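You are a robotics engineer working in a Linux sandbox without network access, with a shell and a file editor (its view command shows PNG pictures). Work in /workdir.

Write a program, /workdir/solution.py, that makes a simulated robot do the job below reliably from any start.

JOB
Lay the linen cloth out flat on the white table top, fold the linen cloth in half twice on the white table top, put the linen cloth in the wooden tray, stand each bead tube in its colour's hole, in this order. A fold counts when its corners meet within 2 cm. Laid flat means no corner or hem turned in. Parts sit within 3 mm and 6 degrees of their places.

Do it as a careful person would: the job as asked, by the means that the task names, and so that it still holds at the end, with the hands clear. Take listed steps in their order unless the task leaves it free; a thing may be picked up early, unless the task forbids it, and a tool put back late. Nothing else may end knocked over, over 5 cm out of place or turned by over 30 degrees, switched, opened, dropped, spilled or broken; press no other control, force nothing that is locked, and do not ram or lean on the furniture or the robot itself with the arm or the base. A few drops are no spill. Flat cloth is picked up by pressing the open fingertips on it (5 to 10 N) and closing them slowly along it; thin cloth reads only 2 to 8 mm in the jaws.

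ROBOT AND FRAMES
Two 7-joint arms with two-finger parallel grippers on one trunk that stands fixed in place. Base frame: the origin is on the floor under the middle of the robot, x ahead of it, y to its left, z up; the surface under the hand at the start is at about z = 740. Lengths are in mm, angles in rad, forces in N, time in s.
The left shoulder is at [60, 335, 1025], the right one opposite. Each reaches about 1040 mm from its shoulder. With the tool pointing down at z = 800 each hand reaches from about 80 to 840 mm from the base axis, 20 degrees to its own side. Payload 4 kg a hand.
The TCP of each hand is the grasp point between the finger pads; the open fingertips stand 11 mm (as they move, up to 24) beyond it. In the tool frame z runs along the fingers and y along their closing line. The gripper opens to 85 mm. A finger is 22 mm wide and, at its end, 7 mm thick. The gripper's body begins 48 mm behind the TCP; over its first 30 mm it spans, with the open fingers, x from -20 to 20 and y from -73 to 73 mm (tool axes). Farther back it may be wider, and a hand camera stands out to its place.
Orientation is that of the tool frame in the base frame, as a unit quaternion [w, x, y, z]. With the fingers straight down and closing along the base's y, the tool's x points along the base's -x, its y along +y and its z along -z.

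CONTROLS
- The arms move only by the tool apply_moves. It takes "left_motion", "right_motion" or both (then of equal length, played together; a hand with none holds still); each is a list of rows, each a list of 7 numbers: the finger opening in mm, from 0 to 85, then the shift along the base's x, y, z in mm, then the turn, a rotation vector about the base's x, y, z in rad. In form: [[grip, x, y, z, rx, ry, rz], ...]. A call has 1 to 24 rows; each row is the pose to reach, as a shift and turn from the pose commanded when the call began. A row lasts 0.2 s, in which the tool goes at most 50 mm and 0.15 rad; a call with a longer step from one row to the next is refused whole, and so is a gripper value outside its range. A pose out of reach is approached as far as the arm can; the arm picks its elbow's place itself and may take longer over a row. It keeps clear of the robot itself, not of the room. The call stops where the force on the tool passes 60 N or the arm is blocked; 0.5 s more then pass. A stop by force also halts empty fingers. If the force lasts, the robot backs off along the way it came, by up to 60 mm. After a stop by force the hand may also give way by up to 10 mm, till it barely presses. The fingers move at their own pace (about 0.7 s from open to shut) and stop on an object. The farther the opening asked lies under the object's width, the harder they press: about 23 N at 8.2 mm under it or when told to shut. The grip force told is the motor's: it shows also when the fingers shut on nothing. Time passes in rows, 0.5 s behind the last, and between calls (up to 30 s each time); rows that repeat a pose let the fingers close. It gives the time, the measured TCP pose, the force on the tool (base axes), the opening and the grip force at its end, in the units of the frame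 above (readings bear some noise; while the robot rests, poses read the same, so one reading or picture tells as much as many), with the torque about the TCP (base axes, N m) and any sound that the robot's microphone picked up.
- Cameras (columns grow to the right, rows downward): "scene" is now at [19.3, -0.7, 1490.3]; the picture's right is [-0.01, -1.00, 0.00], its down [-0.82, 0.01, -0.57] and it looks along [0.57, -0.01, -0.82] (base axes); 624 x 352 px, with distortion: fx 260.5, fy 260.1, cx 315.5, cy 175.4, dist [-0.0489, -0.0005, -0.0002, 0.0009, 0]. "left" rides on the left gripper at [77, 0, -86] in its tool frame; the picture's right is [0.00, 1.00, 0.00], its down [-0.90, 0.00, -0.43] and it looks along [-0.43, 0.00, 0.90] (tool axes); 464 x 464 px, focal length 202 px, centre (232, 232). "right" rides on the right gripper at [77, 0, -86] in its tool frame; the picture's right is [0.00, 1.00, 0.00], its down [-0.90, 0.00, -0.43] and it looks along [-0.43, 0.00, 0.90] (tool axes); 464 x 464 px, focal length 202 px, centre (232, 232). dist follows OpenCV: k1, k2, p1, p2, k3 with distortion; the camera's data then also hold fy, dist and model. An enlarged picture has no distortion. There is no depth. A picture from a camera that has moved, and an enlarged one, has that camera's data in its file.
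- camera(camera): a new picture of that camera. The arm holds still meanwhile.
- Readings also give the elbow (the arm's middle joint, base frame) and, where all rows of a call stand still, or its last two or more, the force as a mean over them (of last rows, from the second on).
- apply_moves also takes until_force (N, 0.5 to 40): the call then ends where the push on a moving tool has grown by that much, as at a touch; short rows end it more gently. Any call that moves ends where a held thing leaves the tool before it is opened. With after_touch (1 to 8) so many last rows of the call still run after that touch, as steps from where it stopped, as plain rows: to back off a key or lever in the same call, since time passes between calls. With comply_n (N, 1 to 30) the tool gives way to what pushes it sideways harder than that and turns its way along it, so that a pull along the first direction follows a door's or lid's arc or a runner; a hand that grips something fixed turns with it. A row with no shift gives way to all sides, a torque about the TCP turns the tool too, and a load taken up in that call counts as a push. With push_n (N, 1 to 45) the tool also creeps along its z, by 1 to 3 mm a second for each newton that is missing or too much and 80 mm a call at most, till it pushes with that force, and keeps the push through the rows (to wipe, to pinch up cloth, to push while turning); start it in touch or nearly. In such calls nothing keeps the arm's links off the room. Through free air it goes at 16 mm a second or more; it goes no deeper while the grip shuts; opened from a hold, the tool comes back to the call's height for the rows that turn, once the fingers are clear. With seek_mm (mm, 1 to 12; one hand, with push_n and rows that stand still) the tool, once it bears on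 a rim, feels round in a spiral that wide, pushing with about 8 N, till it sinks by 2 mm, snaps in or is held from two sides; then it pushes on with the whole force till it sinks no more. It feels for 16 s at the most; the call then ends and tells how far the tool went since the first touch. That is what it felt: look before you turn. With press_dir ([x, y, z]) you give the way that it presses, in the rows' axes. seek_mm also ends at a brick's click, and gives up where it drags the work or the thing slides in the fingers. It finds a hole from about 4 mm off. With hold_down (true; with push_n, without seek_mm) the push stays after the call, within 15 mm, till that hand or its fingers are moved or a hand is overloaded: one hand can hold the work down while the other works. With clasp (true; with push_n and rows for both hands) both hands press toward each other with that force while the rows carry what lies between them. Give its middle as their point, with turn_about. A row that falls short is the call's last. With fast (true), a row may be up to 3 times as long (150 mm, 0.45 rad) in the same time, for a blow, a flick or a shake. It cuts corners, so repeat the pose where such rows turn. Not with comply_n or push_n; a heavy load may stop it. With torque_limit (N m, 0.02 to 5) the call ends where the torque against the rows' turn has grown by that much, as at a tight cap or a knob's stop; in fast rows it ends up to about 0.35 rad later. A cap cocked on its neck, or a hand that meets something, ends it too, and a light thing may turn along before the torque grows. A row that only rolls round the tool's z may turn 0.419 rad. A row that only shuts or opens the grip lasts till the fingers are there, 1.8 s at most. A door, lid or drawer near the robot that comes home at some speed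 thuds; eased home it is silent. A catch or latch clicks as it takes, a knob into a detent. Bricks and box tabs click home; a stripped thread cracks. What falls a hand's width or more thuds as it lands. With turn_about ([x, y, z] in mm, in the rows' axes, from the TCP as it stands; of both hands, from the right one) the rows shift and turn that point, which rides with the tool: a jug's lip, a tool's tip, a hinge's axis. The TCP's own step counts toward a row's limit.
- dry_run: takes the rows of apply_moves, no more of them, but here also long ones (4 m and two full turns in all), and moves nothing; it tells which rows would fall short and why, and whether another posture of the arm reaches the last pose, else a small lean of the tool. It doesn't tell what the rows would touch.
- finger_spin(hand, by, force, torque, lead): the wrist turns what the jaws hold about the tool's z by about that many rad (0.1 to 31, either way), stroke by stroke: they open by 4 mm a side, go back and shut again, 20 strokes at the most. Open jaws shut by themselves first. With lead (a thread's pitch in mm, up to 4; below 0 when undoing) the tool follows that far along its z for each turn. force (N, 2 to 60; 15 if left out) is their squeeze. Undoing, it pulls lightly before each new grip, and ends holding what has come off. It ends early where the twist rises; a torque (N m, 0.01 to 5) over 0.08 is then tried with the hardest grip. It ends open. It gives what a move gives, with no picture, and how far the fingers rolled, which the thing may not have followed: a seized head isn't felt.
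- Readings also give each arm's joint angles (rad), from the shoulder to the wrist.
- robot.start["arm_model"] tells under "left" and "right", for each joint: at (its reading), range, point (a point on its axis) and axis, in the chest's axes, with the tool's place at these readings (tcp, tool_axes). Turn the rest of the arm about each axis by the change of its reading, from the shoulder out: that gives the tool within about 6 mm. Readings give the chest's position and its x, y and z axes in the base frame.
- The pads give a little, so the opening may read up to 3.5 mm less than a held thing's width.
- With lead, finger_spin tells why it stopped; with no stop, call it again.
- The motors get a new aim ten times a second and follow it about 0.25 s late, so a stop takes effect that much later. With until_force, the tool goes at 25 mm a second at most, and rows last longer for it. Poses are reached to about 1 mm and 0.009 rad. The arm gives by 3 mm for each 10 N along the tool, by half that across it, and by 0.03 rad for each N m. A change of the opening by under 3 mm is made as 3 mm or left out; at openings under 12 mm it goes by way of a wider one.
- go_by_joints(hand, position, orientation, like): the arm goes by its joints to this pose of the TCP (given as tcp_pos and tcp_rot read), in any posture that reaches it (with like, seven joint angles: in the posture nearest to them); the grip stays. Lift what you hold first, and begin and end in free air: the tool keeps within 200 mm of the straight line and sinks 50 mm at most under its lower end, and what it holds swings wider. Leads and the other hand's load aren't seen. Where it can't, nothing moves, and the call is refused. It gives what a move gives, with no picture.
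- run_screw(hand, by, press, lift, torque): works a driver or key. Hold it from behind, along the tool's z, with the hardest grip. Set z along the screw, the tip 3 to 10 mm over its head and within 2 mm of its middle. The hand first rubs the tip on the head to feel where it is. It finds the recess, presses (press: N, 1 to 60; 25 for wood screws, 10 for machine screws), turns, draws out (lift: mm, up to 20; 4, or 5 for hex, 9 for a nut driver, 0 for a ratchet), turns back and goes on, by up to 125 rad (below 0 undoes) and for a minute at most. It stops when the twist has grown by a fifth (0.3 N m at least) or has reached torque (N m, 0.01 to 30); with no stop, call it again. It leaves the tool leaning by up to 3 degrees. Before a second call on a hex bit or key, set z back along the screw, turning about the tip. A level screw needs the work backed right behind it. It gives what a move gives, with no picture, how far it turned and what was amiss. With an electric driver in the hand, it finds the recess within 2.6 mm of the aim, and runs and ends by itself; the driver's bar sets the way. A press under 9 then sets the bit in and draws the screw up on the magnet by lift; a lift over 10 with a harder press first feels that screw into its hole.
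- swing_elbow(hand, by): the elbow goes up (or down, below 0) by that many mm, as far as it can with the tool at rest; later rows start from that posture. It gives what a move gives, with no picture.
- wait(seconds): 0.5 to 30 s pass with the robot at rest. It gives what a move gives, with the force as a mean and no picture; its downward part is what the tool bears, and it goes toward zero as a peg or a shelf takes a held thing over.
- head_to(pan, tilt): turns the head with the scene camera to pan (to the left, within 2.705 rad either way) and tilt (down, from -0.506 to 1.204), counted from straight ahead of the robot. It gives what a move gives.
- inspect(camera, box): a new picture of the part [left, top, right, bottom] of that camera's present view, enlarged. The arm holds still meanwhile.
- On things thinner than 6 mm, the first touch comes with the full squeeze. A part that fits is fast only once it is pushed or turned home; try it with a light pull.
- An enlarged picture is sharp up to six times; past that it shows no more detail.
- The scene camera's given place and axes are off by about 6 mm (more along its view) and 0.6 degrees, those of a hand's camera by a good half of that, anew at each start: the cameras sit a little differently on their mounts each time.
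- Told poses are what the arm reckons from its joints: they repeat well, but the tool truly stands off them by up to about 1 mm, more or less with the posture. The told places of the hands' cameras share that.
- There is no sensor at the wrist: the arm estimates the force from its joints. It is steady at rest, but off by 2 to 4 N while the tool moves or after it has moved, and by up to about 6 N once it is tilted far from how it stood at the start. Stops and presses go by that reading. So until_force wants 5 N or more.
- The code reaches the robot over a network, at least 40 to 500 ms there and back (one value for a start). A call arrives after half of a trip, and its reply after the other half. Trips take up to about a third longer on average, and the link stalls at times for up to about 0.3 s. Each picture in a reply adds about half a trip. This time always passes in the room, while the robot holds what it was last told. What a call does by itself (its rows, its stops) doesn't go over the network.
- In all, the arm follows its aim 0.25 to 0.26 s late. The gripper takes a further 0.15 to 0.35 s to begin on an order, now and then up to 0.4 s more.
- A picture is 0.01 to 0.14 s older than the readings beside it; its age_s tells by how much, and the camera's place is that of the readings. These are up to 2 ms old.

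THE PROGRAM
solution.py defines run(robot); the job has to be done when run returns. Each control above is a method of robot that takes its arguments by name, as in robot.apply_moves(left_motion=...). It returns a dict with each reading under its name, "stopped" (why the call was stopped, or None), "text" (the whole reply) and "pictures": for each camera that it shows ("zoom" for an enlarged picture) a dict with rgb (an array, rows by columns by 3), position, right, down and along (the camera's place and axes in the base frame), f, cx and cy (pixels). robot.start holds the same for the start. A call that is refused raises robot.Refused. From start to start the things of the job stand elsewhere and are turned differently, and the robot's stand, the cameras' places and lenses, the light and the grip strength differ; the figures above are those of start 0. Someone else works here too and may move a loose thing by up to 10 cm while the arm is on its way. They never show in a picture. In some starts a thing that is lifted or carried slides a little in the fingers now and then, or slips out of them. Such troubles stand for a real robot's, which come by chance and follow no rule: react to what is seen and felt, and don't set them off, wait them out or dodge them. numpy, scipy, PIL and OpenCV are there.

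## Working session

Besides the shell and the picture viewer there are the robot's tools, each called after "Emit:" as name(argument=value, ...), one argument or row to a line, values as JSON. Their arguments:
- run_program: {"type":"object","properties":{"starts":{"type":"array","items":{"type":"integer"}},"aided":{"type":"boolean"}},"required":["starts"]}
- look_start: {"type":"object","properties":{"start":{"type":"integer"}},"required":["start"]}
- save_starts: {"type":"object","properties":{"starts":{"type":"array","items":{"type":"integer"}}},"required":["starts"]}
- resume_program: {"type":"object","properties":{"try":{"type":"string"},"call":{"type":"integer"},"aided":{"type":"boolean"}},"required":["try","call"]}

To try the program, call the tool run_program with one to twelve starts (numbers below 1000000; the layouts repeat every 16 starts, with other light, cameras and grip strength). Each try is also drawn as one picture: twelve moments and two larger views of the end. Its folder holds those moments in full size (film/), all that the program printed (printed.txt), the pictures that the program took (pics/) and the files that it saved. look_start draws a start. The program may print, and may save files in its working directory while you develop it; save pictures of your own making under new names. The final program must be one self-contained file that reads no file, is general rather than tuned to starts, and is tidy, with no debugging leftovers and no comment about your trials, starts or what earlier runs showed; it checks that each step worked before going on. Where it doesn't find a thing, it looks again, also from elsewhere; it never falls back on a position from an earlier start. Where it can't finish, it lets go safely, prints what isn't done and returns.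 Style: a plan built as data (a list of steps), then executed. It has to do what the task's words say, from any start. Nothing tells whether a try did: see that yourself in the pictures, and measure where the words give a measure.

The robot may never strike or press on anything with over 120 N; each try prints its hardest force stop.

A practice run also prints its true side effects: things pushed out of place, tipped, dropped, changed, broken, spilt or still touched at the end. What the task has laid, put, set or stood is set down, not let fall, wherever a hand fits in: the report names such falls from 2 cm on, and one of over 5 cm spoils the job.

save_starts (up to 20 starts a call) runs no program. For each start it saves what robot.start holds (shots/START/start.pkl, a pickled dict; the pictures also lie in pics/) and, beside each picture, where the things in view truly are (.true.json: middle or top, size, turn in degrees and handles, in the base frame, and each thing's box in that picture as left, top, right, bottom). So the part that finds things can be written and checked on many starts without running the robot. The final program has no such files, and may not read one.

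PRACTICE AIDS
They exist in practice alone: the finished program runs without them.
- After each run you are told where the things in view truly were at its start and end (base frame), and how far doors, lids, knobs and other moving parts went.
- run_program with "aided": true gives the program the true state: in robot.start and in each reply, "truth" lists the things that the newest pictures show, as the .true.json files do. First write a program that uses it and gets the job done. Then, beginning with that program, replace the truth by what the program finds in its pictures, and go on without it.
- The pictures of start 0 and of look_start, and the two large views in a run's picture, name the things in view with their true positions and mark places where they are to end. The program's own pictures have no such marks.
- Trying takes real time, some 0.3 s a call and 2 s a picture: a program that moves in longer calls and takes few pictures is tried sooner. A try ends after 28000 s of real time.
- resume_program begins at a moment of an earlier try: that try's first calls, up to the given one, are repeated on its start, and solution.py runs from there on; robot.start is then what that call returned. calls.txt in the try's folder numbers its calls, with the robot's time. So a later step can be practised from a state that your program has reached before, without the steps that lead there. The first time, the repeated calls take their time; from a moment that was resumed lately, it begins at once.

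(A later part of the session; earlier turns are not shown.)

View /tmp/a.png

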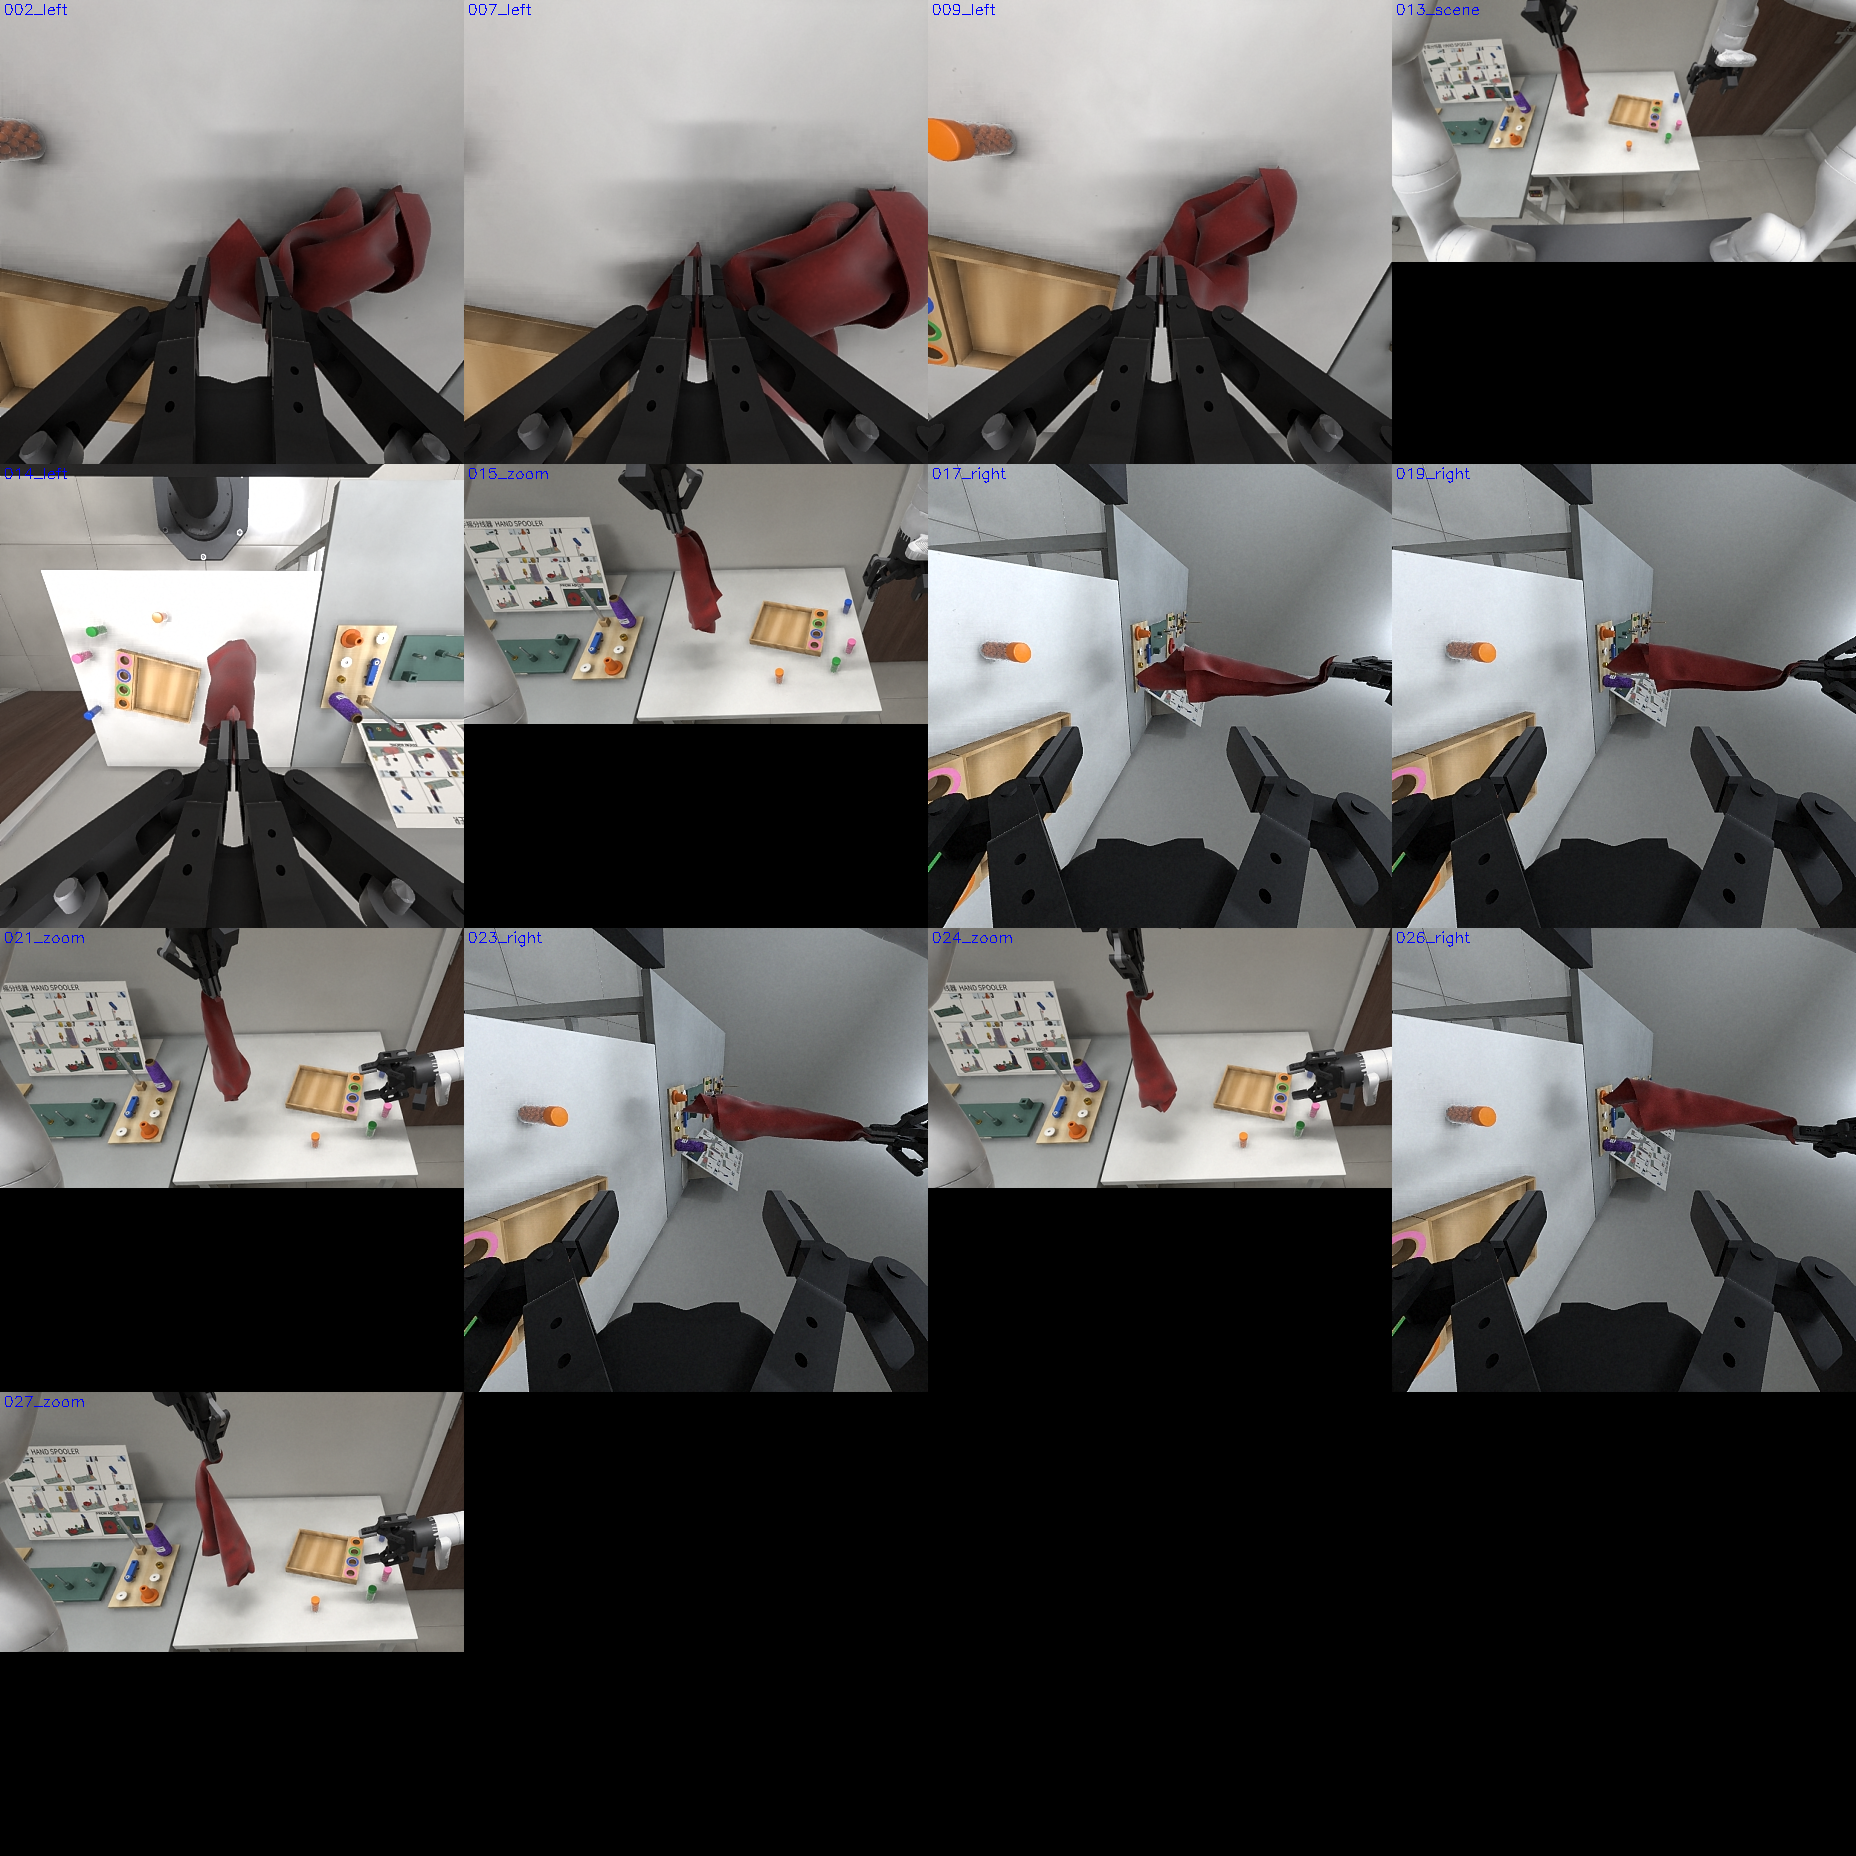

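```bash
cd /workdir; df -h . | tail -1; which gcc g++ cc clang; python3 -c "import numba" ; pip list 2>/dev/null | head -30; cat > dev/base.py <<'E'
import numpy as np, cv2, time, pickle
from scipy.spatial.transform import Rotation as Rot
UP=np.array([0,0,1.])
SH={'left':np.array([60,335,1025.]),'right':np.array([60,-335,1025.])}
def quat_R(q): return Rot.from_quat([q[1],q[2],q[3],q[0]]).as_matrix()
def R_quat(R):
    q=Rot.from_matrix(R).as_quat(); return [float(q[3]),float(q[0]),float(q[1]),float(q[2])]
def rv(v): return Rot.from_rotvec(v).as_matrix()
def unit(v): return np.asarray(v,float)/np.linalg.norm(v)
def dirv(a): return np.array([np.cos(a),np.sin(a),0])
def az(v): return np.arctan2(v[1],v[0])
def wrap(a): return (a+np.pi)%(2*np.pi)-np.pi
def ori(head,lean=0,roll=0):
    return rv([0,0,head])@rv([0,-lean,0])@np.diag([1.,-1,-1])@rv([0,0,roll])
def need_lean(h,p,head,lo=0,lim=715):
    for a in np.arange(lo,1.5,0.03):
        if np.linalg.norm(p-309.5*ori(head,a)[:,2]-SH[h])<lim: return a
    return None
class Bot:
    def __init__(s,robot):
        s.r=robot; s.last=robot.start; s.grip={h:(85. if robot.start[h+'_finger_gap']>80 else (0. if robot.start[h+'_finger_gap']<10 else robot.start[h+'_finger_gap'])) for h in('left','right')}
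        s.n=0; s.T0=time.time()
    def call(s,name,**kw):
        o=getattr(s.r,name)(**kw)
        if 'left_tcp_pos' in o: s.last=o
        if 'truth' in o: s.truth=o['truth']
        return o
    def cloth(s):
        c=[t for t in getattr(s,'truth',s.last.get('truth',[])) if t['name']=='linen cloth']
        return c[0] if c else None
    def corners(s): return np.array(s.cloth()['own_corners'])
    def pos(s,h): return np.array(s.last[h+'_tcp_pos'],float)
    def R(s,h): return quat_R(s.last[h+'_tcp_rot'])
    def tip(s,h): return s.pos(h)+24*s.R(h)[:,2]
    def gap(s,h): return s.last[h+'_finger_gap']
    def force(s,h): return np.array(s.last[h+'_ft_force'])
    def st(s,tag):
        o=s.last;c=s.cloth(); I=lambda v:np.round(v).astype(int).tolist()
        print(tag,'t%.0f/%.0f'%(o['clock'],time.time()-s.T0),*[f"{h[0].upper()}{I(s.tip(h))} f{I(o[h+'_ft_force'])} g{o[h+'_finger_gap']}" for h in('left','right')],*([I(c['own_corners']),c['lies_open']] if c else []))
    def path(s,paths,step=45,rstep=0.14,**kw):
        hs=list(paths); cur={h:(s.pos(h),s.R(h)) for h in hs}; base=dict(cur)
        seq={h:[] for h in hs}
        for i in range(len(paths[hs[0]])):
            n=1;tg={}
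            for h in hs:
                p,R,g=paths[h][i]
                p=cur[h][0] if p is None else np.array(p,float); R=cur[h][1] if R is None else R
                if g is not None: s.grip[h]=float(g)
                w=Rot.from_matrix(R@cur[h][1].T).as_rotvec(); tg[h]=(p,R,w)
                n=max(n,int(np.ceil(np.linalg.norm(p-cur[h][0])/step)),int(np.ceil(np.linalg.norm(w)/rstep)))
            for h in hs:
                p,R,w=tg[h]
                for k in range(1,n+1):
                    seq[h].append((cur[h][0]+(p-cur[h][0])*k/n,rv(w*k/n)@cur[h][1],s.grip[h]))
                cur[h]=(p,R)
        N=len(seq[hs[0]])
        for a in range(0,N,24):
            m={}
            for h in hs:
                m[h+'_motion']=[[g]+[float(x) for x in p-base[h][0]]+[float(x) for x in Rot.from_matrix(R@base[h][1].T).as_rotvec()] for p,R,g in seq[h][a:a+24]]
                base[h]=seq[h][a:a+24][-1][:2]
            o=s.call('apply_moves',**m,**kw)
            if o['stopped']:
                if 'until_force' not in kw: print('stopped',o['stopped'])
                return o
        for h in hs:
            e=np.linalg.norm(s.pos(h)-cur[h][0]); er=np.linalg.norm(Rot.from_matrix(s.R(h)@cur[h][1].T).as_rotvec())
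            if (e>6 or er>.05) and 'push_n' not in kw: print('  SHORT',h,round(e),round(er,2),[l for l in o['text'].split('\n') if 'short' in l or 'joint angles' in l and h in l])
        return o
    def move(s,h,p=None,R=None,g=None,**kw): return s.path({h:[(p,R,g)]},**kw)
    def face_out(s):
        P={}
        for h,sg in(('left',1),('right',-1)):
            R=s.R(h); P[h]=[(None,rv([0,0,sg*0.4*k])@R,None) for k in range(1,8)]
        s.path(P,rstep=.41)
    def save(s,tag,p):
        s.n+=1; q=dict(p); q['rgb']=cv2.imencode('.png',p['rgb'][...,::-1])[1]
        q['truth']=getattr(s,'truth',None); q['read']={k:v for k,v in s.last.items() if k not in('pictures','truth','text','arm_model')}
        pickle.dump(q,open(f'd{s.n:03d}_{tag}.pkl','wb')); return p
    def cam(s,c,tag='p'): return s.save(tag,s.call('camera',camera=c)['pictures'][c])
    def zoom(s,c,box,tag='z'): return s.save(tag,s.call('inspect',camera=c,box=[int(x) for x in box])['pictures']['zoom'])
    def hand_pic(s,h):
        R=s.R(h); return dict(position=s.pos(h)+R@[77,0,-86],right=R[:,1],down=R@[-.9027,0,-.4302],along=R@[-.4302,0,.9027],f=202.4,cx=232,cy=232)
    def zoom_at(s,c,P,r,tag='z'):
        pic=s.r.start['pictures']['scene'] if c=='scene' and 'scene' in s.r.start['pictures'] else (s.hand_pic(c) if c!='scene' else None)
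        if pic is None:
            if not hasattr(s,'sc'): s.sc=s.cam('scene')
            pic=s.sc
        u=project(pic,P); k=r*pic['f']/((np.array(P)-pic['position'])@pic['along'])
        W,H=(624,352) if c=='scene' else (464,464)
        return s.zoom(c,[max(0,u[0]-k),max(0,u[1]-k),min(W,u[0]+k),min(H,u[1]+k)],tag)
    def pinch(s,pts,Rs,g=30,f=7):
        s.path({h:[(np.array([*pts[h][:2],800])-24*Rs[h][:,2]+[0,0,30],Rs[h],g),(np.array([*pts[h][:2],748])-24*Rs[h][:,2],None,None)] for h in pts})
        for h in pts:
            p=s.pos(h); s.move(h,p-[0,0,15],step=5,until_force=5)
            s.call('apply_moves',**{h+'_motion':[[x,0,0,0,0,0,0] for x in [g,g]+list(np.linspace(g,0,7)[1:])+[0]]},push_n=f,press_dir=[0,0,-1]); s.grip[h]=0
def thing(o,name): return [t for t in o['truth'] if t['name']==name]
def project(pic,P):
    d=np.asarray(P,float)-pic['position']; z=d@pic['along']; x=d@pic['right']/z; y=d@pic['down']/z
    if pic.get('dist') is not None:
        k1,k2,p1,p2,k3=pic['dist']; r=x*x+y*y; k=1+k1*r+k2*r*r+k3*r**3
        x,y=x*k+2*p1*x*y+p2*(r+2*x*x),y*k+p1*(r+2*y*y)+2*p2*x*y
    return np.stack([pic['cx']+pic['f']*x,pic['cy']+pic.get('fy',pic['f'])*y],-1)
E
cat > /tmp/exp.py <<'E'
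def run(robot):
    b=Bot(robot)
    cl=b.cloth(); cen=np.array(cl['centre']); C=b.corners()
    b.face_out()
    b.path({'left':[([350,380,1050],None,None)],'right':[([400,-300,1050],None,None)]})
    b.zoom_at('scene',cen,150,'heap')
    c=C[2]; d=unit((cen-c)*[1,1,0]); p=c+20*d; head=az(d)
    lean=need_lean('left',np.array([*p[:2],830]),head)
    b.move('left',np.array([*p[:2],900])-24*ori(head,lean)[:,2],ori(head,lean))
    b.pinch({'left':p},{'left':ori(head,lean)}); b.st('pinch lean %.2f'%lean)
    H=np.array([560,200,1160.])
    b.path({'left':[([cen[0]-40,cen[1],1000],ori(head,lean),None),(H,ori(-1.9),None)]}); b.st('lift')
    u=1.2
    b.move('right',[450,-250,1050],ori(0.4,0.6))
    b.move('right',H-dirv(u)*170+[0,0,-230],ori(u,1.75)); b.st('look')
    for i in range(8):
        b.move('left',None,ori(-1.9+i*np.pi/8*1.5),rstep=.2)
        b.st('turn'); b.zoom_at('right',H-[0,0,230],180,'hang')
E
cat dev/base.py /tmp/exp.py > solution.py
```

```text
/dev/vda        252G  1.4G   80G   2% /
which: no gcc in (/usr/local/sbin:/usr/local/bin:/usr/sbin:/usr/bin:/sbin:/bin)
which: no g++ in (/usr/local/sbin:/usr/local/bin:/usr/sbin:/usr/bin:/sbin:/bin)
which: no cc in (/usr/local/sbin:/usr/local/bin:/usr/sbin:/usr/bin:/sbin:/bin)
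which: no clang in (/usr/local/sbin:/usr/local/bin:/usr/sbin:/usr/bin:/sbin:/bin)
Traceback (most recent call last):
  File "<string>", line 1, in <module>
    import numba
ModuleNotFoundError: No module named 'numba'
```

Emit:
run_program(
  starts=[0,1,3,6,7,8],
  aided=true,
)

```text
start 0: the program ran to its end; ended at 48 s after 26 calls; force stops 0; side effects: kit cloth is still touched; picture: runs/004_start0/film.png
truly, at the start (base frame, mm): linen cloth middle [776.0, 144.0, 757.0], its own corners [[784.0, 238.0, 745.0], [760.0, 166.0, 742.0], [674.0, 103.0, 766.0], [895.0, 91.0, 741.0]], 34% lying open; white table top top [704.0, -35.0, 740.0], turned -135.0 degrees; wooden tray top [579.0, -111.0, 745.0], turned 63.0 degrees; wooden tray middle [556.0, -100.0, 754.0], turned 63.0 degrees; bead tube middle [415.0, 43.0, 768.0], turned 97.0 degrees; bead tube middle [368.0, -21.0, 768.0], turned 110.0 degrees; bead tube middle [479.0, -244.0, 768.0], turned -166.0 degrees; bead tube middle [319.0, -70.0, 768.0], turned -160.0 degrees
truly, at the end (base frame, mm): linen cloth middle [757.0, 163.0, 788.0], its own corners [[790.0, 242.0, 744.0], [706.0, 204.0, 743.0], [735.0, 132.0, 955.0], [814.0, 28.0, 741.0]], 29% lying open; white table top top [704.0, -35.0, 740.0], turned -135.0 degrees; wooden tray top [579.0, -111.0, 745.0], turned 63.0 degrees; wooden tray middle [556.0, -100.0, 754.0], turned 63.0 degrees; bead tube middle [415.0, 43.0, 768.0], turned 97.0 degrees; bead tube middle [368.0, -21.0, 768.0], turned 110.0 degrees; bead tube middle [479.0, -244.0, 768.0], turned -166.0 degrees; bead tube middle [319.0, -70.0, 768.0], turned -160.0 degrees; tension disc middle [951.0, 347.0, 762.0], turned -135.0 degrees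; violet cord cone middle [1033.0, 265.0, 813.0], turned -135.0 degrees; cone holder middle [906.0, 392.0, 774.0], turned -135.0 degrees; tension weight middle [988.0, 310.0, 759.0], turned -135.0 degrees; spooler parts board middle [999.0, 355.0, 757.0], turned -135.0 degrees; guide mast middle [1091.0, 320.0, 835.0], turned -135.0 degrees; guide arm middle [1027.0, 384.0, 765.0], turned -135.0 degrees
pinch lean 0.00 t20/48 L[694, 109, 741] f[-3, 0, 7] g4.8 R[400, -302, 1026] f[0, 0, 0] g85.2 [[784, 238, 745], [760, 166, 742], [676, 100, 753], [894, 87, 741]] 0.34
  SHORT left 264 2.29 ['left_joint angles: [0.3, 1.203, 1.134, 0.04, -1.122, 1.916, -0.646]', 'left hand out of reach, approached as far as the arm can: row 6 (row 6: joint 4 at its end (1 is at the shoulder); short by 31.0 mm and 0.0 rad)']
lift t23/64 L[727, 142, 940] f[0, -1, -1] g1.6 R[400, -301, 1026] f[0, 0, 0] g85.2 [[789, 242, 744], [712, 197, 743], [717, 138, 956], [821, 30, 741]] 0.29
  SHORT right 10 0.04 ['right_joint angles: [0.49, 1.166, 0.321, 2.178, -2.318, 2.049, 3.061]', 'right hand out of reach, approached as far as the arm can: row 10 (row 10: joint 6, 7 at its end (1 is at the shoulder); short by 10.0 mm and 0.052 rad)']
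look t33/91 L[727, 142, 940] f[-1, 0, -2] g1.6 R[507, 55, 938] f[4, 1, 0] g85.2 [[789, 242, 744], [712, 197, 743], [717, 138, 956], [821, 30, 741]] 0.29
turn t36/102 L[727, 142, 940] f[1, 0, 0] g1.6 R[507, 54, 938] f[4, 1, 0] g85.2 [[791, 243, 744], [706, 204, 743], [731, 154, 956], [811, 29, 741]] 0.27
turn t38/107 L[727, 143, 939] f[-1, 0, -1] g1.6 R[507, 54, 938] f[4, 1, 0] g85.2 [[791, 243, 744], [706, 204, 743], [723, 154, 956], [810, 29, 741]] 0.28
turn t40/113 L[726, 142, 939] f[1, 0, -1] g1.6 R[507, 54, 938] f[4, 1, 0] g85.2 [[791, 243, 744], [706, 204, 743], [717, 150, 956], [810, 29, 741]] 0.29
turn t42/118 L[726, 142, 940] f[-1, 0, -2] g1.6 R[507, 54, 938] f[4, 1, 0] g85.2 [[791, 243, 744], [706, 204, 743], [714, 143, 956], [811, 29, 741]] 0.3
turn t43/124 L[727, 142, 939] f[0, 0, 0] g1.6 R[507, 54, 938] f[4, 1, 0] g85.2 [[790, 242, 744], [706, 204, 743], [716, 137, 955], [812, 29, 741]] 0.29
turn t45/129 L[726, 142, 939] f[0, 0, -2] g1.6 R[507, 54, 938] f[4, 1, 0] g85.2 [[790, 242, 744], [706, 204, 743], [720, 132, 955], [813, 28, 741]] 0.29
turn t46/135 L[727, 142, 939] f[-1, 0, -1] g1.6 R[507, 54, 938] f[4, 1, 0] g85.2 [[790, 242, 744], [706, 204, 743], [728, 130, 955], [814, 28, 741]] 0.29
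turn t48/140 L[727, 142, 939] f[-1, -3, -1] g1.6 R[507, 54, 938] f[4, 1, 0] g85.2 [[790, 242, 744], [706, 204, 743], [735, 131, 955], [814, 28, 741]] 0.29

start 1: the program ran to its end; ended at 45 s after 27 calls; force stops 0; side effects: kit cloth is still touched; picture: runs/004_start1/film.png
truly, at the start (base frame, mm): linen cloth middle [546.0, 195.0, 757.0], its own corners [[469.0, 286.0, 776.0], [521.0, 196.0, 741.0], [511.0, 145.0, 741.0], [631.0, 279.0, 741.0]], 31% lying open; white table top top [672.0, 23.0, 740.0], turned -90.0 degrees; wooden tray top [472.0, -67.0, 745.0], turned -164.0 degrees; wooden tray middle [479.0, -91.0, 754.0], turned -164.0 degrees; bead tube middle [706.0, -60.0, 768.0], turned 85.0 degrees; bead tube middle [492.0, -275.0, 768.0], turned 18.0 degrees; bead tube middle [686.0, -180.0, 768.0], turned 179.0 degrees; bead tube middle [652.0, 47.0, 768.0], turned -178.0 degrees; cone holder middle [513.0, 468.0, 774.0], turned -90.0 degrees; tension disc middle [577.0, 468.0, 762.0], turned -90.0 degrees; violet cord cone middle [693.0, 468.0, 813.0], turned -90.0 degrees; tension weight middle [629.0, 468.0, 759.0], turned -90.0 degrees; spooler parts board middle [605.0, 508.0, 757.0], turned -90.0 degrees; tension disc middle [511.0, 548.0, 762.0], turned -90.0 degrees; guide mast middle [695.0, 548.0, 835.0], turned -90.0 degrees; guide arm middle [604.0, 548.0, 765.0], turned -90.0 degrees
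truly, at the end (base frame, mm): linen cloth middle [547.0, 213.0, 1034.0], its own corners [[544.0, 237.0, 910.0], [588.0, 209.0, 990.0], [583.0, 177.0, 1068.0], [505.0, 228.0, 919.0]], 16% lying open; white table top top [672.0, 23.0, 740.0], turned -90.0 degrees; wooden tray top [472.0, -67.0, 745.0], turned -164.0 degrees; wooden tray middle [479.0, -91.0, 754.0], turned -164.0 degrees; bead tube middle [706.0, -60.0, 768.0], turned 85.0 degrees; bead tube middle [686.0, -180.0, 768.0], turned 179.0 degrees; bead tube middle [652.0, 47.0, 768.0], turned -178.0 degrees
pinch lean 0.00 t16/42 L[524, 161, 742] f[0, 0, 7] g1.1 R[400, -301, 1027] f[-1, 3, -1] g85.1 [[455, 295, 741], [519, 197, 741], [498, 156, 741], [633, 274, 741]] 0.33
lift t22/79 L[559, 200, 1133] f[-2, 0, -1] g1.1 R[400, -300, 1027] f[0, 2, 0] g85.1 [[571, 181, 926], [549, 224, 991], [590, 202, 1077], [527, 140, 937]] 0.16
  SHORT right 10 0.05 ['right_joint angles: [0.49, 1.166, 0.318, 2.183, -2.32, 2.051, 3.061]', 'right hand out of reach, approached as far as the arm can: row 10 (row 10: joint 6, 7 at its end (1 is at the shoulder); short by 10.0 mm and 0.052 rad)']
look t33/111 L[559, 200, 1133] f[-2, 0, 0] g1.1 R[506, 54, 938] f[-1, 3, 0] g85.1 [[547, 173, 917], [561, 220, 989], [592, 194, 1075], [510, 145, 925]] 0.16
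turn t34/114 L[559, 200, 1133] f[-2, 0, 0] g1.1 R[507, 54, 938] f[-1, 3, -1] g85.1 [[547, 173, 916], [561, 220, 989], [593, 194, 1075], [510, 144, 925]] 0.16
turn t35/119 L[559, 201, 1133] f[-2, 1, -1] g1.1 R[507, 54, 938] f[-1, 3, -1] g85.1 [[565, 166, 917], [550, 215, 989], [590, 216, 1076], [555, 127, 926]] 0.16
turn t37/124 L[559, 200, 1132] f[0, 0, 0] g1.1 R[507, 54, 938] f[-1, 3, 0] g85.1 [[582, 177, 915], [546, 210, 988], [581, 228, 1075], [592, 131, 925]] 0.16
turn t38/129 L[558, 200, 1133] f[0, 0, -1] g1.1 R[507, 54, 938] f[-1, 3, 0] g85.1 [[589, 194, 916], [543, 206, 989], [564, 238, 1076], [618, 161, 925]] 0.16
turn t40/135 L[559, 200, 1133] f[-3, 0, -1] g1.1 R[507, 54, 938] f[-1, 3, -1] g85.1 [[592, 212, 916], [543, 201, 989], [542, 236, 1077], [630, 203, 925]] 0.15
turn t42/142 L[559, 200, 1133] f[-2, 1, 0] g1.1 R[507, 54, 938] f[-1, 3, 0] g85.1 [[584, 221, 916], [546, 190, 989], [527, 220, 1075], [621, 237, 926]] 0.16
turn t43/148 L[559, 200, 1133] f[-2, 1, 0] g1.1 R[507, 54, 938] f[-1, 3, 0] g85.1 [[560, 237, 915], [552, 186, 989], [522, 195, 1074], [579, 274, 925]] 0.16
turn t45/154 L[559, 200, 1133] f[-1, -1, 0] g1.1 R[507, 54, 938] f[-1, 3, 0] g85.1 [[540, 222, 909], [586, 203, 990], [579, 172, 1069], [485, 231, 923]] 0.17

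start 3: the program ran to its end; ended at 47 s after 27 calls; force stops 0; side effects: kit cloth is still touched; picture: runs/004_start3/film.png
truly, at the start (base frame, mm): linen cloth middle [661.0, 131.0, 759.0], its own corners [[594.0, 188.0, 759.0], [635.0, 125.0, 741.0], [608.0, 78.0, 741.0], [745.0, 173.0, 741.0]], 23% lying open; white table top top [723.0, -27.0, 740.0], turned -90.0 degrees; wooden tray top [730.0, -102.0, 745.0], turned 121.0 degrees; wooden tray middle [708.0, -115.0, 754.0], turned 121.0 degrees; bead tube middle [702.0, -290.0, 768.0], turned 14.0 degrees; bead tube middle [521.0, -319.0, 768.0], turned 145.0 degrees; bead tube middle [752.0, -297.0, 768.0], turned 27.0 degrees; bead tube middle [510.0, -212.0, 768.0], turned 26.0 degrees; cone holder middle [563.0, 418.0, 774.0], turned -90.0 degrees; tension disc middle [627.0, 418.0, 762.0], turned -90.0 degrees; tension weight middle [679.0, 418.0, 759.0], turned -90.0 degrees; violet cord cone middle [743.0, 418.0, 813.0], turned -90.0 degrees; spooler parts board middle [655.0, 458.0, 757.0], turned -90.0 degrees; tension disc middle [561.0, 498.0, 762.0], turned -90.0 degrees; guide arm middle [654.0, 498.0, 765.0], turned -90.0 degrees
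truly, at the end (base frame, mm): linen cloth middle [545.0, 221.0, 973.0], its own corners [[562.0, 205.0, 801.0], [561.0, 190.0, 878.0], [579.0, 193.0, 1099.0], [491.0, 256.0, 956.0]], 11% lying open; wooden tray top [730.0, -102.0, 745.0], turned 121.0 degrees; wooden tray middle [708.0, -115.0, 754.0], turned 121.0 degrees; bead tube middle [702.0, -290.0, 768.0], turned 14.0 degrees; bead tube middle [752.0, -297.0, 768.0], turned 27.0 degrees; bead tube middle [510.0, -212.0, 768.0], turned 26.0 degrees; cone holder middle [563.0, 418.0, 774.0], turned -90.0 degrees; tension disc middle [627.0, 418.0, 762.0], turned -90.0 degrees; violet cord cone middle [743.0, 418.0, 813.0], turned -90.0 degrees
pinch lean 0.00 t18/46 L[623, 92, 742] f[-2, 0, 8] g1.9 R[400, -301, 1025] f[4, 0, -4] g85.3 [[578, 166, 759], [640, 127, 740], [597, 75, 749], [741, 171, 741]] 0.22
lift t25/76 L[559, 200, 1132] f[1, 0, 0] g1.6 R[400, -301, 1025] f[3, 0, -2] g85.3 [[518, 204, 807], [534, 218, 886], [554, 217, 1099], [577, 120, 960]] 0.11
  SHORT right 10 0.05 ['right_joint angles: [0.489, 1.166, 0.316, 2.18, -2.316, 2.047, 3.058]', 'right hand out of reach, approached as far as the arm can: row 10 (row 10: joint 6, 7 at its end (1 is at the shoulder); short by 10.0 mm and 0.052 rad)']
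look t35/101 L[559, 201, 1132] f[0, 0, 1] g1.6 R[507, 55, 937] f[0, 3, -6] g85.3 [[555, 195, 804], [569, 202, 881], [555, 217, 1098], [546, 108, 961]] 0.11
turn t36/103 L[559, 200, 1132] f[0, -1, 1] g1.6 R[507, 55, 938] f[0, 3, -7] g85.3 [[555, 195, 805], [569, 203, 881], [555, 217, 1098], [546, 108, 961]] 0.11
turn t37/108 L[559, 200, 1131] f[-1, 1, 0] g1.6 R[507, 55, 938] f[0, 3, -7] g85.3 [[570, 193, 804], [579, 207, 881], [546, 211, 1098], [593, 109, 962]] 0.1
turn t39/112 L[559, 200, 1131] f[0, 2, 0] g1.6 R[507, 55, 938] f[0, 3, -7] g85.3 [[572, 205, 804], [575, 220, 880], [542, 202, 1097], [628, 134, 960]] 0.11
turn t40/117 L[560, 201, 1132] f[-1, -1, 0] g1.6 R[507, 55, 938] f[0, 3, -7] g85.3 [[568, 209, 803], [560, 222, 880], [544, 192, 1098], [655, 191, 960]] 0.11
turn t42/122 L[559, 201, 1131] f[1, 0, 0] g1.6 R[507, 55, 938] f[0, 3, -7] g85.3 [[561, 209, 802], [547, 215, 879], [551, 184, 1097], [639, 249, 958]] 0.1
turn t43/127 L[559, 200, 1131] f[0, 1, 1] g1.6 R[507, 55, 938] f[0, 3, -7] g85.3 [[557, 210, 802], [540, 209, 879], [561, 181, 1098], [606, 283, 959]] 0.1
turn t45/132 L[559, 200, 1131] f[0, -2, 0] g1.6 R[507, 55, 938] f[0, 3, -7] g85.3 [[548, 206, 801], [538, 195, 878], [571, 184, 1098], [547, 293, 958]] 0.1
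turn t46/136 L[560, 201, 1131] f[-3, 1, 1] g1.6 R[507, 55, 938] f[0, 3, -7] g85.3 [[550, 196, 802], [546, 182, 879], [578, 193, 1099], [499, 270, 957]] 0.11

start 6: the program crashed; ended at 28 s after 13 calls; force stops 0; side effects: kit cloth is still touched; picture: runs/004_start6/film.png
truly, at the start (base frame, mm): linen cloth middle [598.0, 176.0, 760.0], its own corners [[524.0, 236.0, 767.0], [574.0, 170.0, 743.0], [555.0, 97.0, 741.0], [676.0, 229.0, 741.0]], 23% lying open; white table top top [722.0, 23.0, 740.0], turned -90.0 degrees; wooden tray top [685.0, -103.0, 745.0], turned -87.0 degrees; wooden tray middle [710.0, -102.0, 754.0], turned -87.0 degrees; bead tube middle [778.0, -258.0, 768.0], turned -147.0 degrees; bead tube middle [500.0, -199.0, 768.0], turned 26.0 degrees; bead tube middle [712.0, -270.0, 768.0], turned -119.0 degrees; bead tube middle [520.0, -245.0, 768.0], turned 97.0 degrees; cone holder middle [563.0, 468.0, 774.0], turned -90.0 degrees; tension disc middle [627.0, 468.0, 762.0], turned -90.0 degrees
truly, at the end (base frame, mm): linen cloth middle [549.0, 180.0, 961.0], its own corners [[572.0, 202.0, 787.0], [580.0, 183.0, 871.0], [558.0, 229.0, 1126.0], [532.0, 122.0, 935.0]], 11% lying open; white table top top [722.0, 23.0, 740.0], turned -90.0 degrees; wooden tray top [685.0, -103.0, 745.0], turned -87.0 degrees; wooden tray middle [710.0, -102.0, 754.0], turned -87.0 degrees; bead tube middle [778.0, -258.0, 768.0], turned -147.0 degrees; bead tube middle [500.0, -199.0, 768.0], turned 26.0 degrees; bead tube middle [712.0, -270.0, 768.0], turned -119.0 degrees; bead tube middle [520.0, -245.0, 768.0], turned 97.0 degrees
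, -3.056]', 'right hand out of reach, approached as far as the arm can: row 4 (row 4: joint 6, 7 at its end (1 is at the shoulder); short by 44.0 mm and 0.0 rad)']
pinch lean 0.00 t19/53 L[566, 114, 741] f[1, 0, 7] g5.7 R[372, -563, 1023] f[1, 0, 1] g85.3 [[524, 235, 767], [574, 170, 742], [548, 94, 746], [676, 230, 741]] 0.23
lift t26/83 L[558, 201, 1131] f[3, 2, -3] g1.6 R[372, -563, 1023] f[1, -1, 1] g85.3 [[573, 196, 787], [576, 176, 870], [558, 230, 1126], [516, 128, 935]] 0.11
  SHORT right 319 1.16 ['right_joint angles: [0.164, 1.086, 2.183, 1.67, -0.969, 2.049, -3.061]', 'right hand out of reach, approached as far as the arm can: row 1 (row 1: joint 6, 7 at its end (1 is at the shoulder); short by 33.0 mm and 0.122 rad)']
  SHORT right 620 1.74 ['right_joint angles: [0.166, 1.086, 2.176, 1.672, -0.965, 2.058, -3.063]', 'right hand out of reach, approached as far as the arm can: row 1 (row 1: joint 6, 7 at its end (1 is at the shoulder); short by 39.0 mm and 0.105 rad)']
look t27/87 L[558, 201, 1130] f[2, 2, -3] g1.6 R[372, -554, 1021] f[1, -1, 0] g85.3 [[578, 201, 787], [583, 180, 870], [558, 230, 1126], [527, 126, 934]] 0.11
turn t28/89 L[558, 201, 1131] f[3, 2, -2] g1.6 R[372, -554, 1021] f[1, -1, 0] g85.3 [[573, 200, 787], [579, 181, 870], [558, 229, 1126], [528, 123, 935]] 0.11
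Traceback (most recent call last):
  File "solution.py", line 121, in run
    b.st('turn'); b.zoom_at('right',H-[0,0,230],180,'hang')
                  ~~~~~~~~~^^^^^^^^^^^^^^^^^^^^^^^^^^^^^^^^
  File "solution.py", line 91, in zoom_at
    return s.zoom(c,[max(0,u[0]-k),max(0,u[1]-k),min(W,u[0]+k),min(H,u[1]+k)],tag)
           ~~~~~~^^^^^^^^^^^^^^^^^^^^^^^^^^^^^^^^^^^^^^^^^^^^^^^^^^^^^^^^^^^^^^^^^
  File "solution.py", line 81, in zoom
    def zoom(s,c,box,tag='z'): return s.save(tag,s.call('inspect',camera=c,box=[int(x) for x in box])['pictures']['zoom'])
                                                 ~~~~~~^^^^^^^^^^^^^^^^^^^^^^^^^^^^^^^^^^^^^^^^^^^^^^
  File "solution.py", line 24, in call
    o=getattr(s.r,name)(**kw)
Refused: 1934 is not a number from 0 to 464

start 7: the program ran to its end; ended at 51 s after 26 calls; force stops 0; side effects: kit cloth is still touched; picture: runs/004_start7/film.png
truly, at the start (base frame, mm): linen cloth middle [562.0, 198.0, 757.0], its own corners [[555.0, 320.0, 741.0], [534.0, 204.0, 743.0], [505.0, 167.0, 741.0], [665.0, 238.0, 741.0]], 31% lying open; white table top top [672.0, 23.0, 740.0], turned -90.0 degrees; wooden tray top [522.0, -59.0, 745.0], turned -122.0 degrees; wooden tray middle [543.0, -72.0, 754.0], turned -122.0 degrees; bead tube middle [769.0, -193.0, 768.0], turned 133.0 degrees; bead tube middle [413.0, -243.0, 768.0], turned -49.0 degrees; bead tube middle [583.0, -264.0, 768.0], turned 102.0 degrees; bead tube middle [692.0, -252.0, 768.0], turned 149.0 degrees; cone holder middle [513.0, 468.0, 774.0], turned -90.0 degrees; tension disc middle [577.0, 468.0, 762.0], turned -90.0 degrees; violet cord cone middle [693.0, 468.0, 813.0], turned -90.0 degrees; tension weight middle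 [629.0, 468.0, 759.0], turned -90.0 degrees
truly, at the end (base frame, mm): linen cloth middle [547.0, 217.0, 1064.0], its own corners [[520.0, 174.0, 972.0], [564.0, 198.0, 1013.0], [568.0, 175.0, 1123.0], [565.0, 220.0, 940.0]], 14% lying open; white table top top [672.0, 23.0, 740.0], turned -90.0 degrees; wooden tray top [522.0, -59.0, 745.0], turned -122.0 degrees; wooden tray middle [543.0, -72.0, 754.0], turned -122.0 degrees; bead tube middle [769.0, -193.0, 768.0], turned 133.0 degrees; bead tube middle [413.0, -243.0, 768.0], turned -49.0 degrees; bead tube middle [583.0, -264.0, 768.0], turned 102.0 degrees; bead tube middle [692.0, -252.0, 768.0], turned 149.0 degrees
pinch lean 0.00 t22/61 L[524, 177, 742] f[-2, 2, 7] g1.7 R[400, -300, 1025] f[0, 0, -2] g85.2 [[552, 320, 741], [540, 207, 740], [495, 173, 744], [671, 235, 741]] 0.31
lift t28/89 L[560, 200, 1133] f[-2, 1, 0] g1.7 R[400, -300, 1025] f[1, 0, -1] g85.2 [[597, 187, 979], [550, 197, 1017], [574, 223, 1117], [538, 160, 944]] 0.14
  SHORT right 168 0.73 ['right_joint angles: [3.011, -0.321, 3.061, 2.532, -2.122, 0.949, 2.754]', 'right hand out of reach, approached as far as the arm can: row 5 (row 5: joint 3, 4 at its end (1 is at the shoulder); short by 9.0 mm and 0.035 rad)']
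look t34/106 L[560, 200, 1133] f[-2, 0, 0] g1.7 R[488, -96, 984] f[0, -3, 3] g85.2 [[596, 190, 979], [549, 200, 1017], [574, 223, 1116], [539, 160, 944]] 0.13
turn t35/110 L[560, 200, 1133] f[-1, -1, 0] g1.7 R[488, -96, 984] f[0, -3, 3] g85.2 [[596, 189, 979], [549, 199, 1017], [574, 223, 1115], [538, 160, 944]] 0.13
turn t37/117 L[559, 199, 1133] f[-2, 0, 0] g1.7 R[488, -96, 984] f[0, -3, 3] g85.2 [[593, 213, 977], [547, 196, 1017], [557, 227, 1118], [560, 161, 944]] 0.14
turn t39/125 L[559, 199, 1133] f[-1, 1, 0] g1.7 R[488, -96, 984] f[0, -2, 3] g85.2 [[583, 235, 975], [549, 197, 1016], [542, 221, 1121], [572, 171, 942]] 0.14
turn t41/133 L[560, 199, 1133] f[0, 0, 0] g1.7 R[488, -96, 984] f[0, -2, 3] g85.2 [[563, 241, 973], [555, 191, 1015], [534, 209, 1121], [585, 180, 942]] 0.14
turn t44/141 L[559, 199, 1133] f[-3, 0, 0] g1.7 R[488, -96, 984] f[0, -2, 3] g85.2 [[539, 237, 974], [562, 191, 1015], [533, 193, 1122], [592, 199, 942]] 0.14
turn t46/149 L[560, 200, 1133] f[-1, 1, 0] g1.7 R[488, -96, 984] f[0, -2, 3] g85.2 [[519, 218, 974], [563, 195, 1015], [542, 180, 1123], [585, 214, 941]] 0.14
turn t48/156 L[560, 200, 1133] f[-2, 0, 0] g1.7 R[488, -96, 984] f[0, -2, 2] g85.2 [[512, 191, 975], [564, 197, 1014], [555, 174, 1123], [571, 219, 940]] 0.14
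turn t50/163 L[560, 200, 1133] f[-2, 0, 1] g1.7 R[488, -96, 984] f[0, -2, 2] g85.2 [[524, 168, 974], [564, 199, 1013], [569, 175, 1122], [561, 224, 939]] 0.14

start 8: the program ran to its end; ended at 52 s after 27 calls; force stops 0; side effects: kit cloth is still touched; picture: runs/004_start8/film.png
truly, at the start (base frame, mm): linen cloth middle [585.0, 263.0, 759.0], its own corners [[524.0, 332.0, 750.0], [550.0, 265.0, 742.0], [529.0, 218.0, 743.0], [678.0, 305.0, 741.0]], 27% lying open; white table top top [722.0, 73.0, 740.0], turned -90.0 degrees; wooden tray top [590.0, -43.0, 745.0], turned -23.0 degrees; wooden tray middle [600.0, -20.0, 754.0], turned -23.0 degrees; bead tube middle [572.0, -241.0, 768.0], turned 160.0 degrees; bead tube middle [497.0, -204.0, 768.0], turned -141.0 degrees; bead tube middle [716.0, -207.0, 768.0], turned -158.0 degrees; bead tube middle [428.0, -192.0, 768.0], turned 74.0 degrees; cone holder middle [563.0, 518.0, 774.0], turned -90.0 degrees; tension disc middle [627.0, 518.0, 762.0], turned -90.0 degrees
truly, at the end (base frame, mm): linen cloth middle [546.0, 208.0, 1046.0], its own corners [[576.0, 215.0, 946.0], [571.0, 217.0, 1015.0], [575.0, 177.0, 1119.0], [497.0, 257.0, 940.0]], 13% lying open; white table top top [722.0, 73.0, 740.0], turned -90.0 degrees; wooden tray top [590.0, -43.0, 745.0], turned -23.0 degrees; wooden tray middle [600.0, -20.0, 754.0], turned -23.0 degrees; bead tube middle [572.0, -241.0, 768.0], turned 160.0 degrees; bead tube middle [497.0, -204.0, 768.0], turned -141.0 degrees; bead tube middle [716.0, -207.0, 768.0], turned -158.0 degrees; bead tube middle [428.0, -192.0, 768.0], turned 74.0 degrees
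pinch lean 0.00 t20/57 L[546, 231, 742] f[0, 1, 7] g2.8 R[400, -300, 1026] f[0, 1, -1] g85.3 [[506, 318, 747], [551, 264, 741], [517, 221, 745], [679, 304, 741]] 0.25
lift t26/88 L[559, 200, 1133] f[0, -1, -3] g2.0 R[400, -300, 1026] f[0, 1, -1] g85.3 [[529, 197, 946], [533, 196, 1017], [566, 223, 1113], [519, 107, 951]] 0.12
  SHORT right 9 0.04 ['right_joint angles: [0.49, 1.171, 0.307, 2.178, -2.33, 2.053, 3.063]', 'right hand out of reach, approached as far as the arm can: row 10 (row 10: joint 6, 7 at its end (1 is at the shoulder); short by 9.0 mm and 0.035 rad)']
look t37/115 L[559, 200, 1133] f[0, -2, 1] g2.0 R[507, 56, 938] f[2, 2, 0] g85.3 [[529, 202, 947], [533, 196, 1016], [566, 224, 1113], [521, 108, 950]] 0.12
turn t38/119 L[559, 200, 1132] f[0, -2, 1] g2.0 R[507, 56, 937] f[2, 2, 0] g85.3 [[530, 202, 947], [533, 196, 1016], [566, 224, 1113], [521, 108, 950]] 0.12
turn t40/125 L[559, 200, 1133] f[0, 2, 0] g2.0 R[507, 56, 937] f[2, 2, 0] g85.3 [[531, 184, 948], [539, 181, 1016], [551, 224, 1113], [581, 103, 950]] 0.12
turn t42/131 L[559, 200, 1133] f[-2, -2, 2] g2.0 R[507, 56, 937] f[2, 2, 0] g85.3 [[548, 172, 947], [553, 174, 1016], [538, 215, 1114], [634, 141, 948]] 0.12
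turn t44/138 L[559, 199, 1132] f[0, 2, -2] g2.0 R[507, 56, 937] f[2, 2, 0] g85.3 [[565, 171, 946], [569, 174, 1016], [532, 200, 1113], [654, 193, 947]] 0.12
turn t46/145 L[559, 199, 1133] f[0, 0, 0] g2.0 R[507, 56, 937] f[2, 2, 0] g85.3 [[578, 180, 946], [581, 185, 1016], [536, 185, 1114], [637, 251, 947]] 0.12
turn t48/152 L[559, 200, 1133] f[1, 1, 1] g2.0 R[507, 56, 937] f[2, 2, 0] g85.3 [[583, 193, 946], [585, 199, 1016], [548, 175, 1115], [595, 284, 946]] 0.12
turn t50/160 L[559, 200, 1132] f[-2, -1, 0] g2.0 R[507, 56, 937] f[2, 2, 0] g85.3 [[580, 202, 947], [577, 208, 1014], [565, 172, 1119], [529, 277, 939]] 0.13
turn t52/166 L[559, 199, 1133] f[0, -1, 0] g2.0 R[507, 56, 937] f[2, 2, 0] g85.3 [[573, 217, 947], [571, 216, 1015], [575, 176, 1119], [495, 255, 940]] 0.13
```

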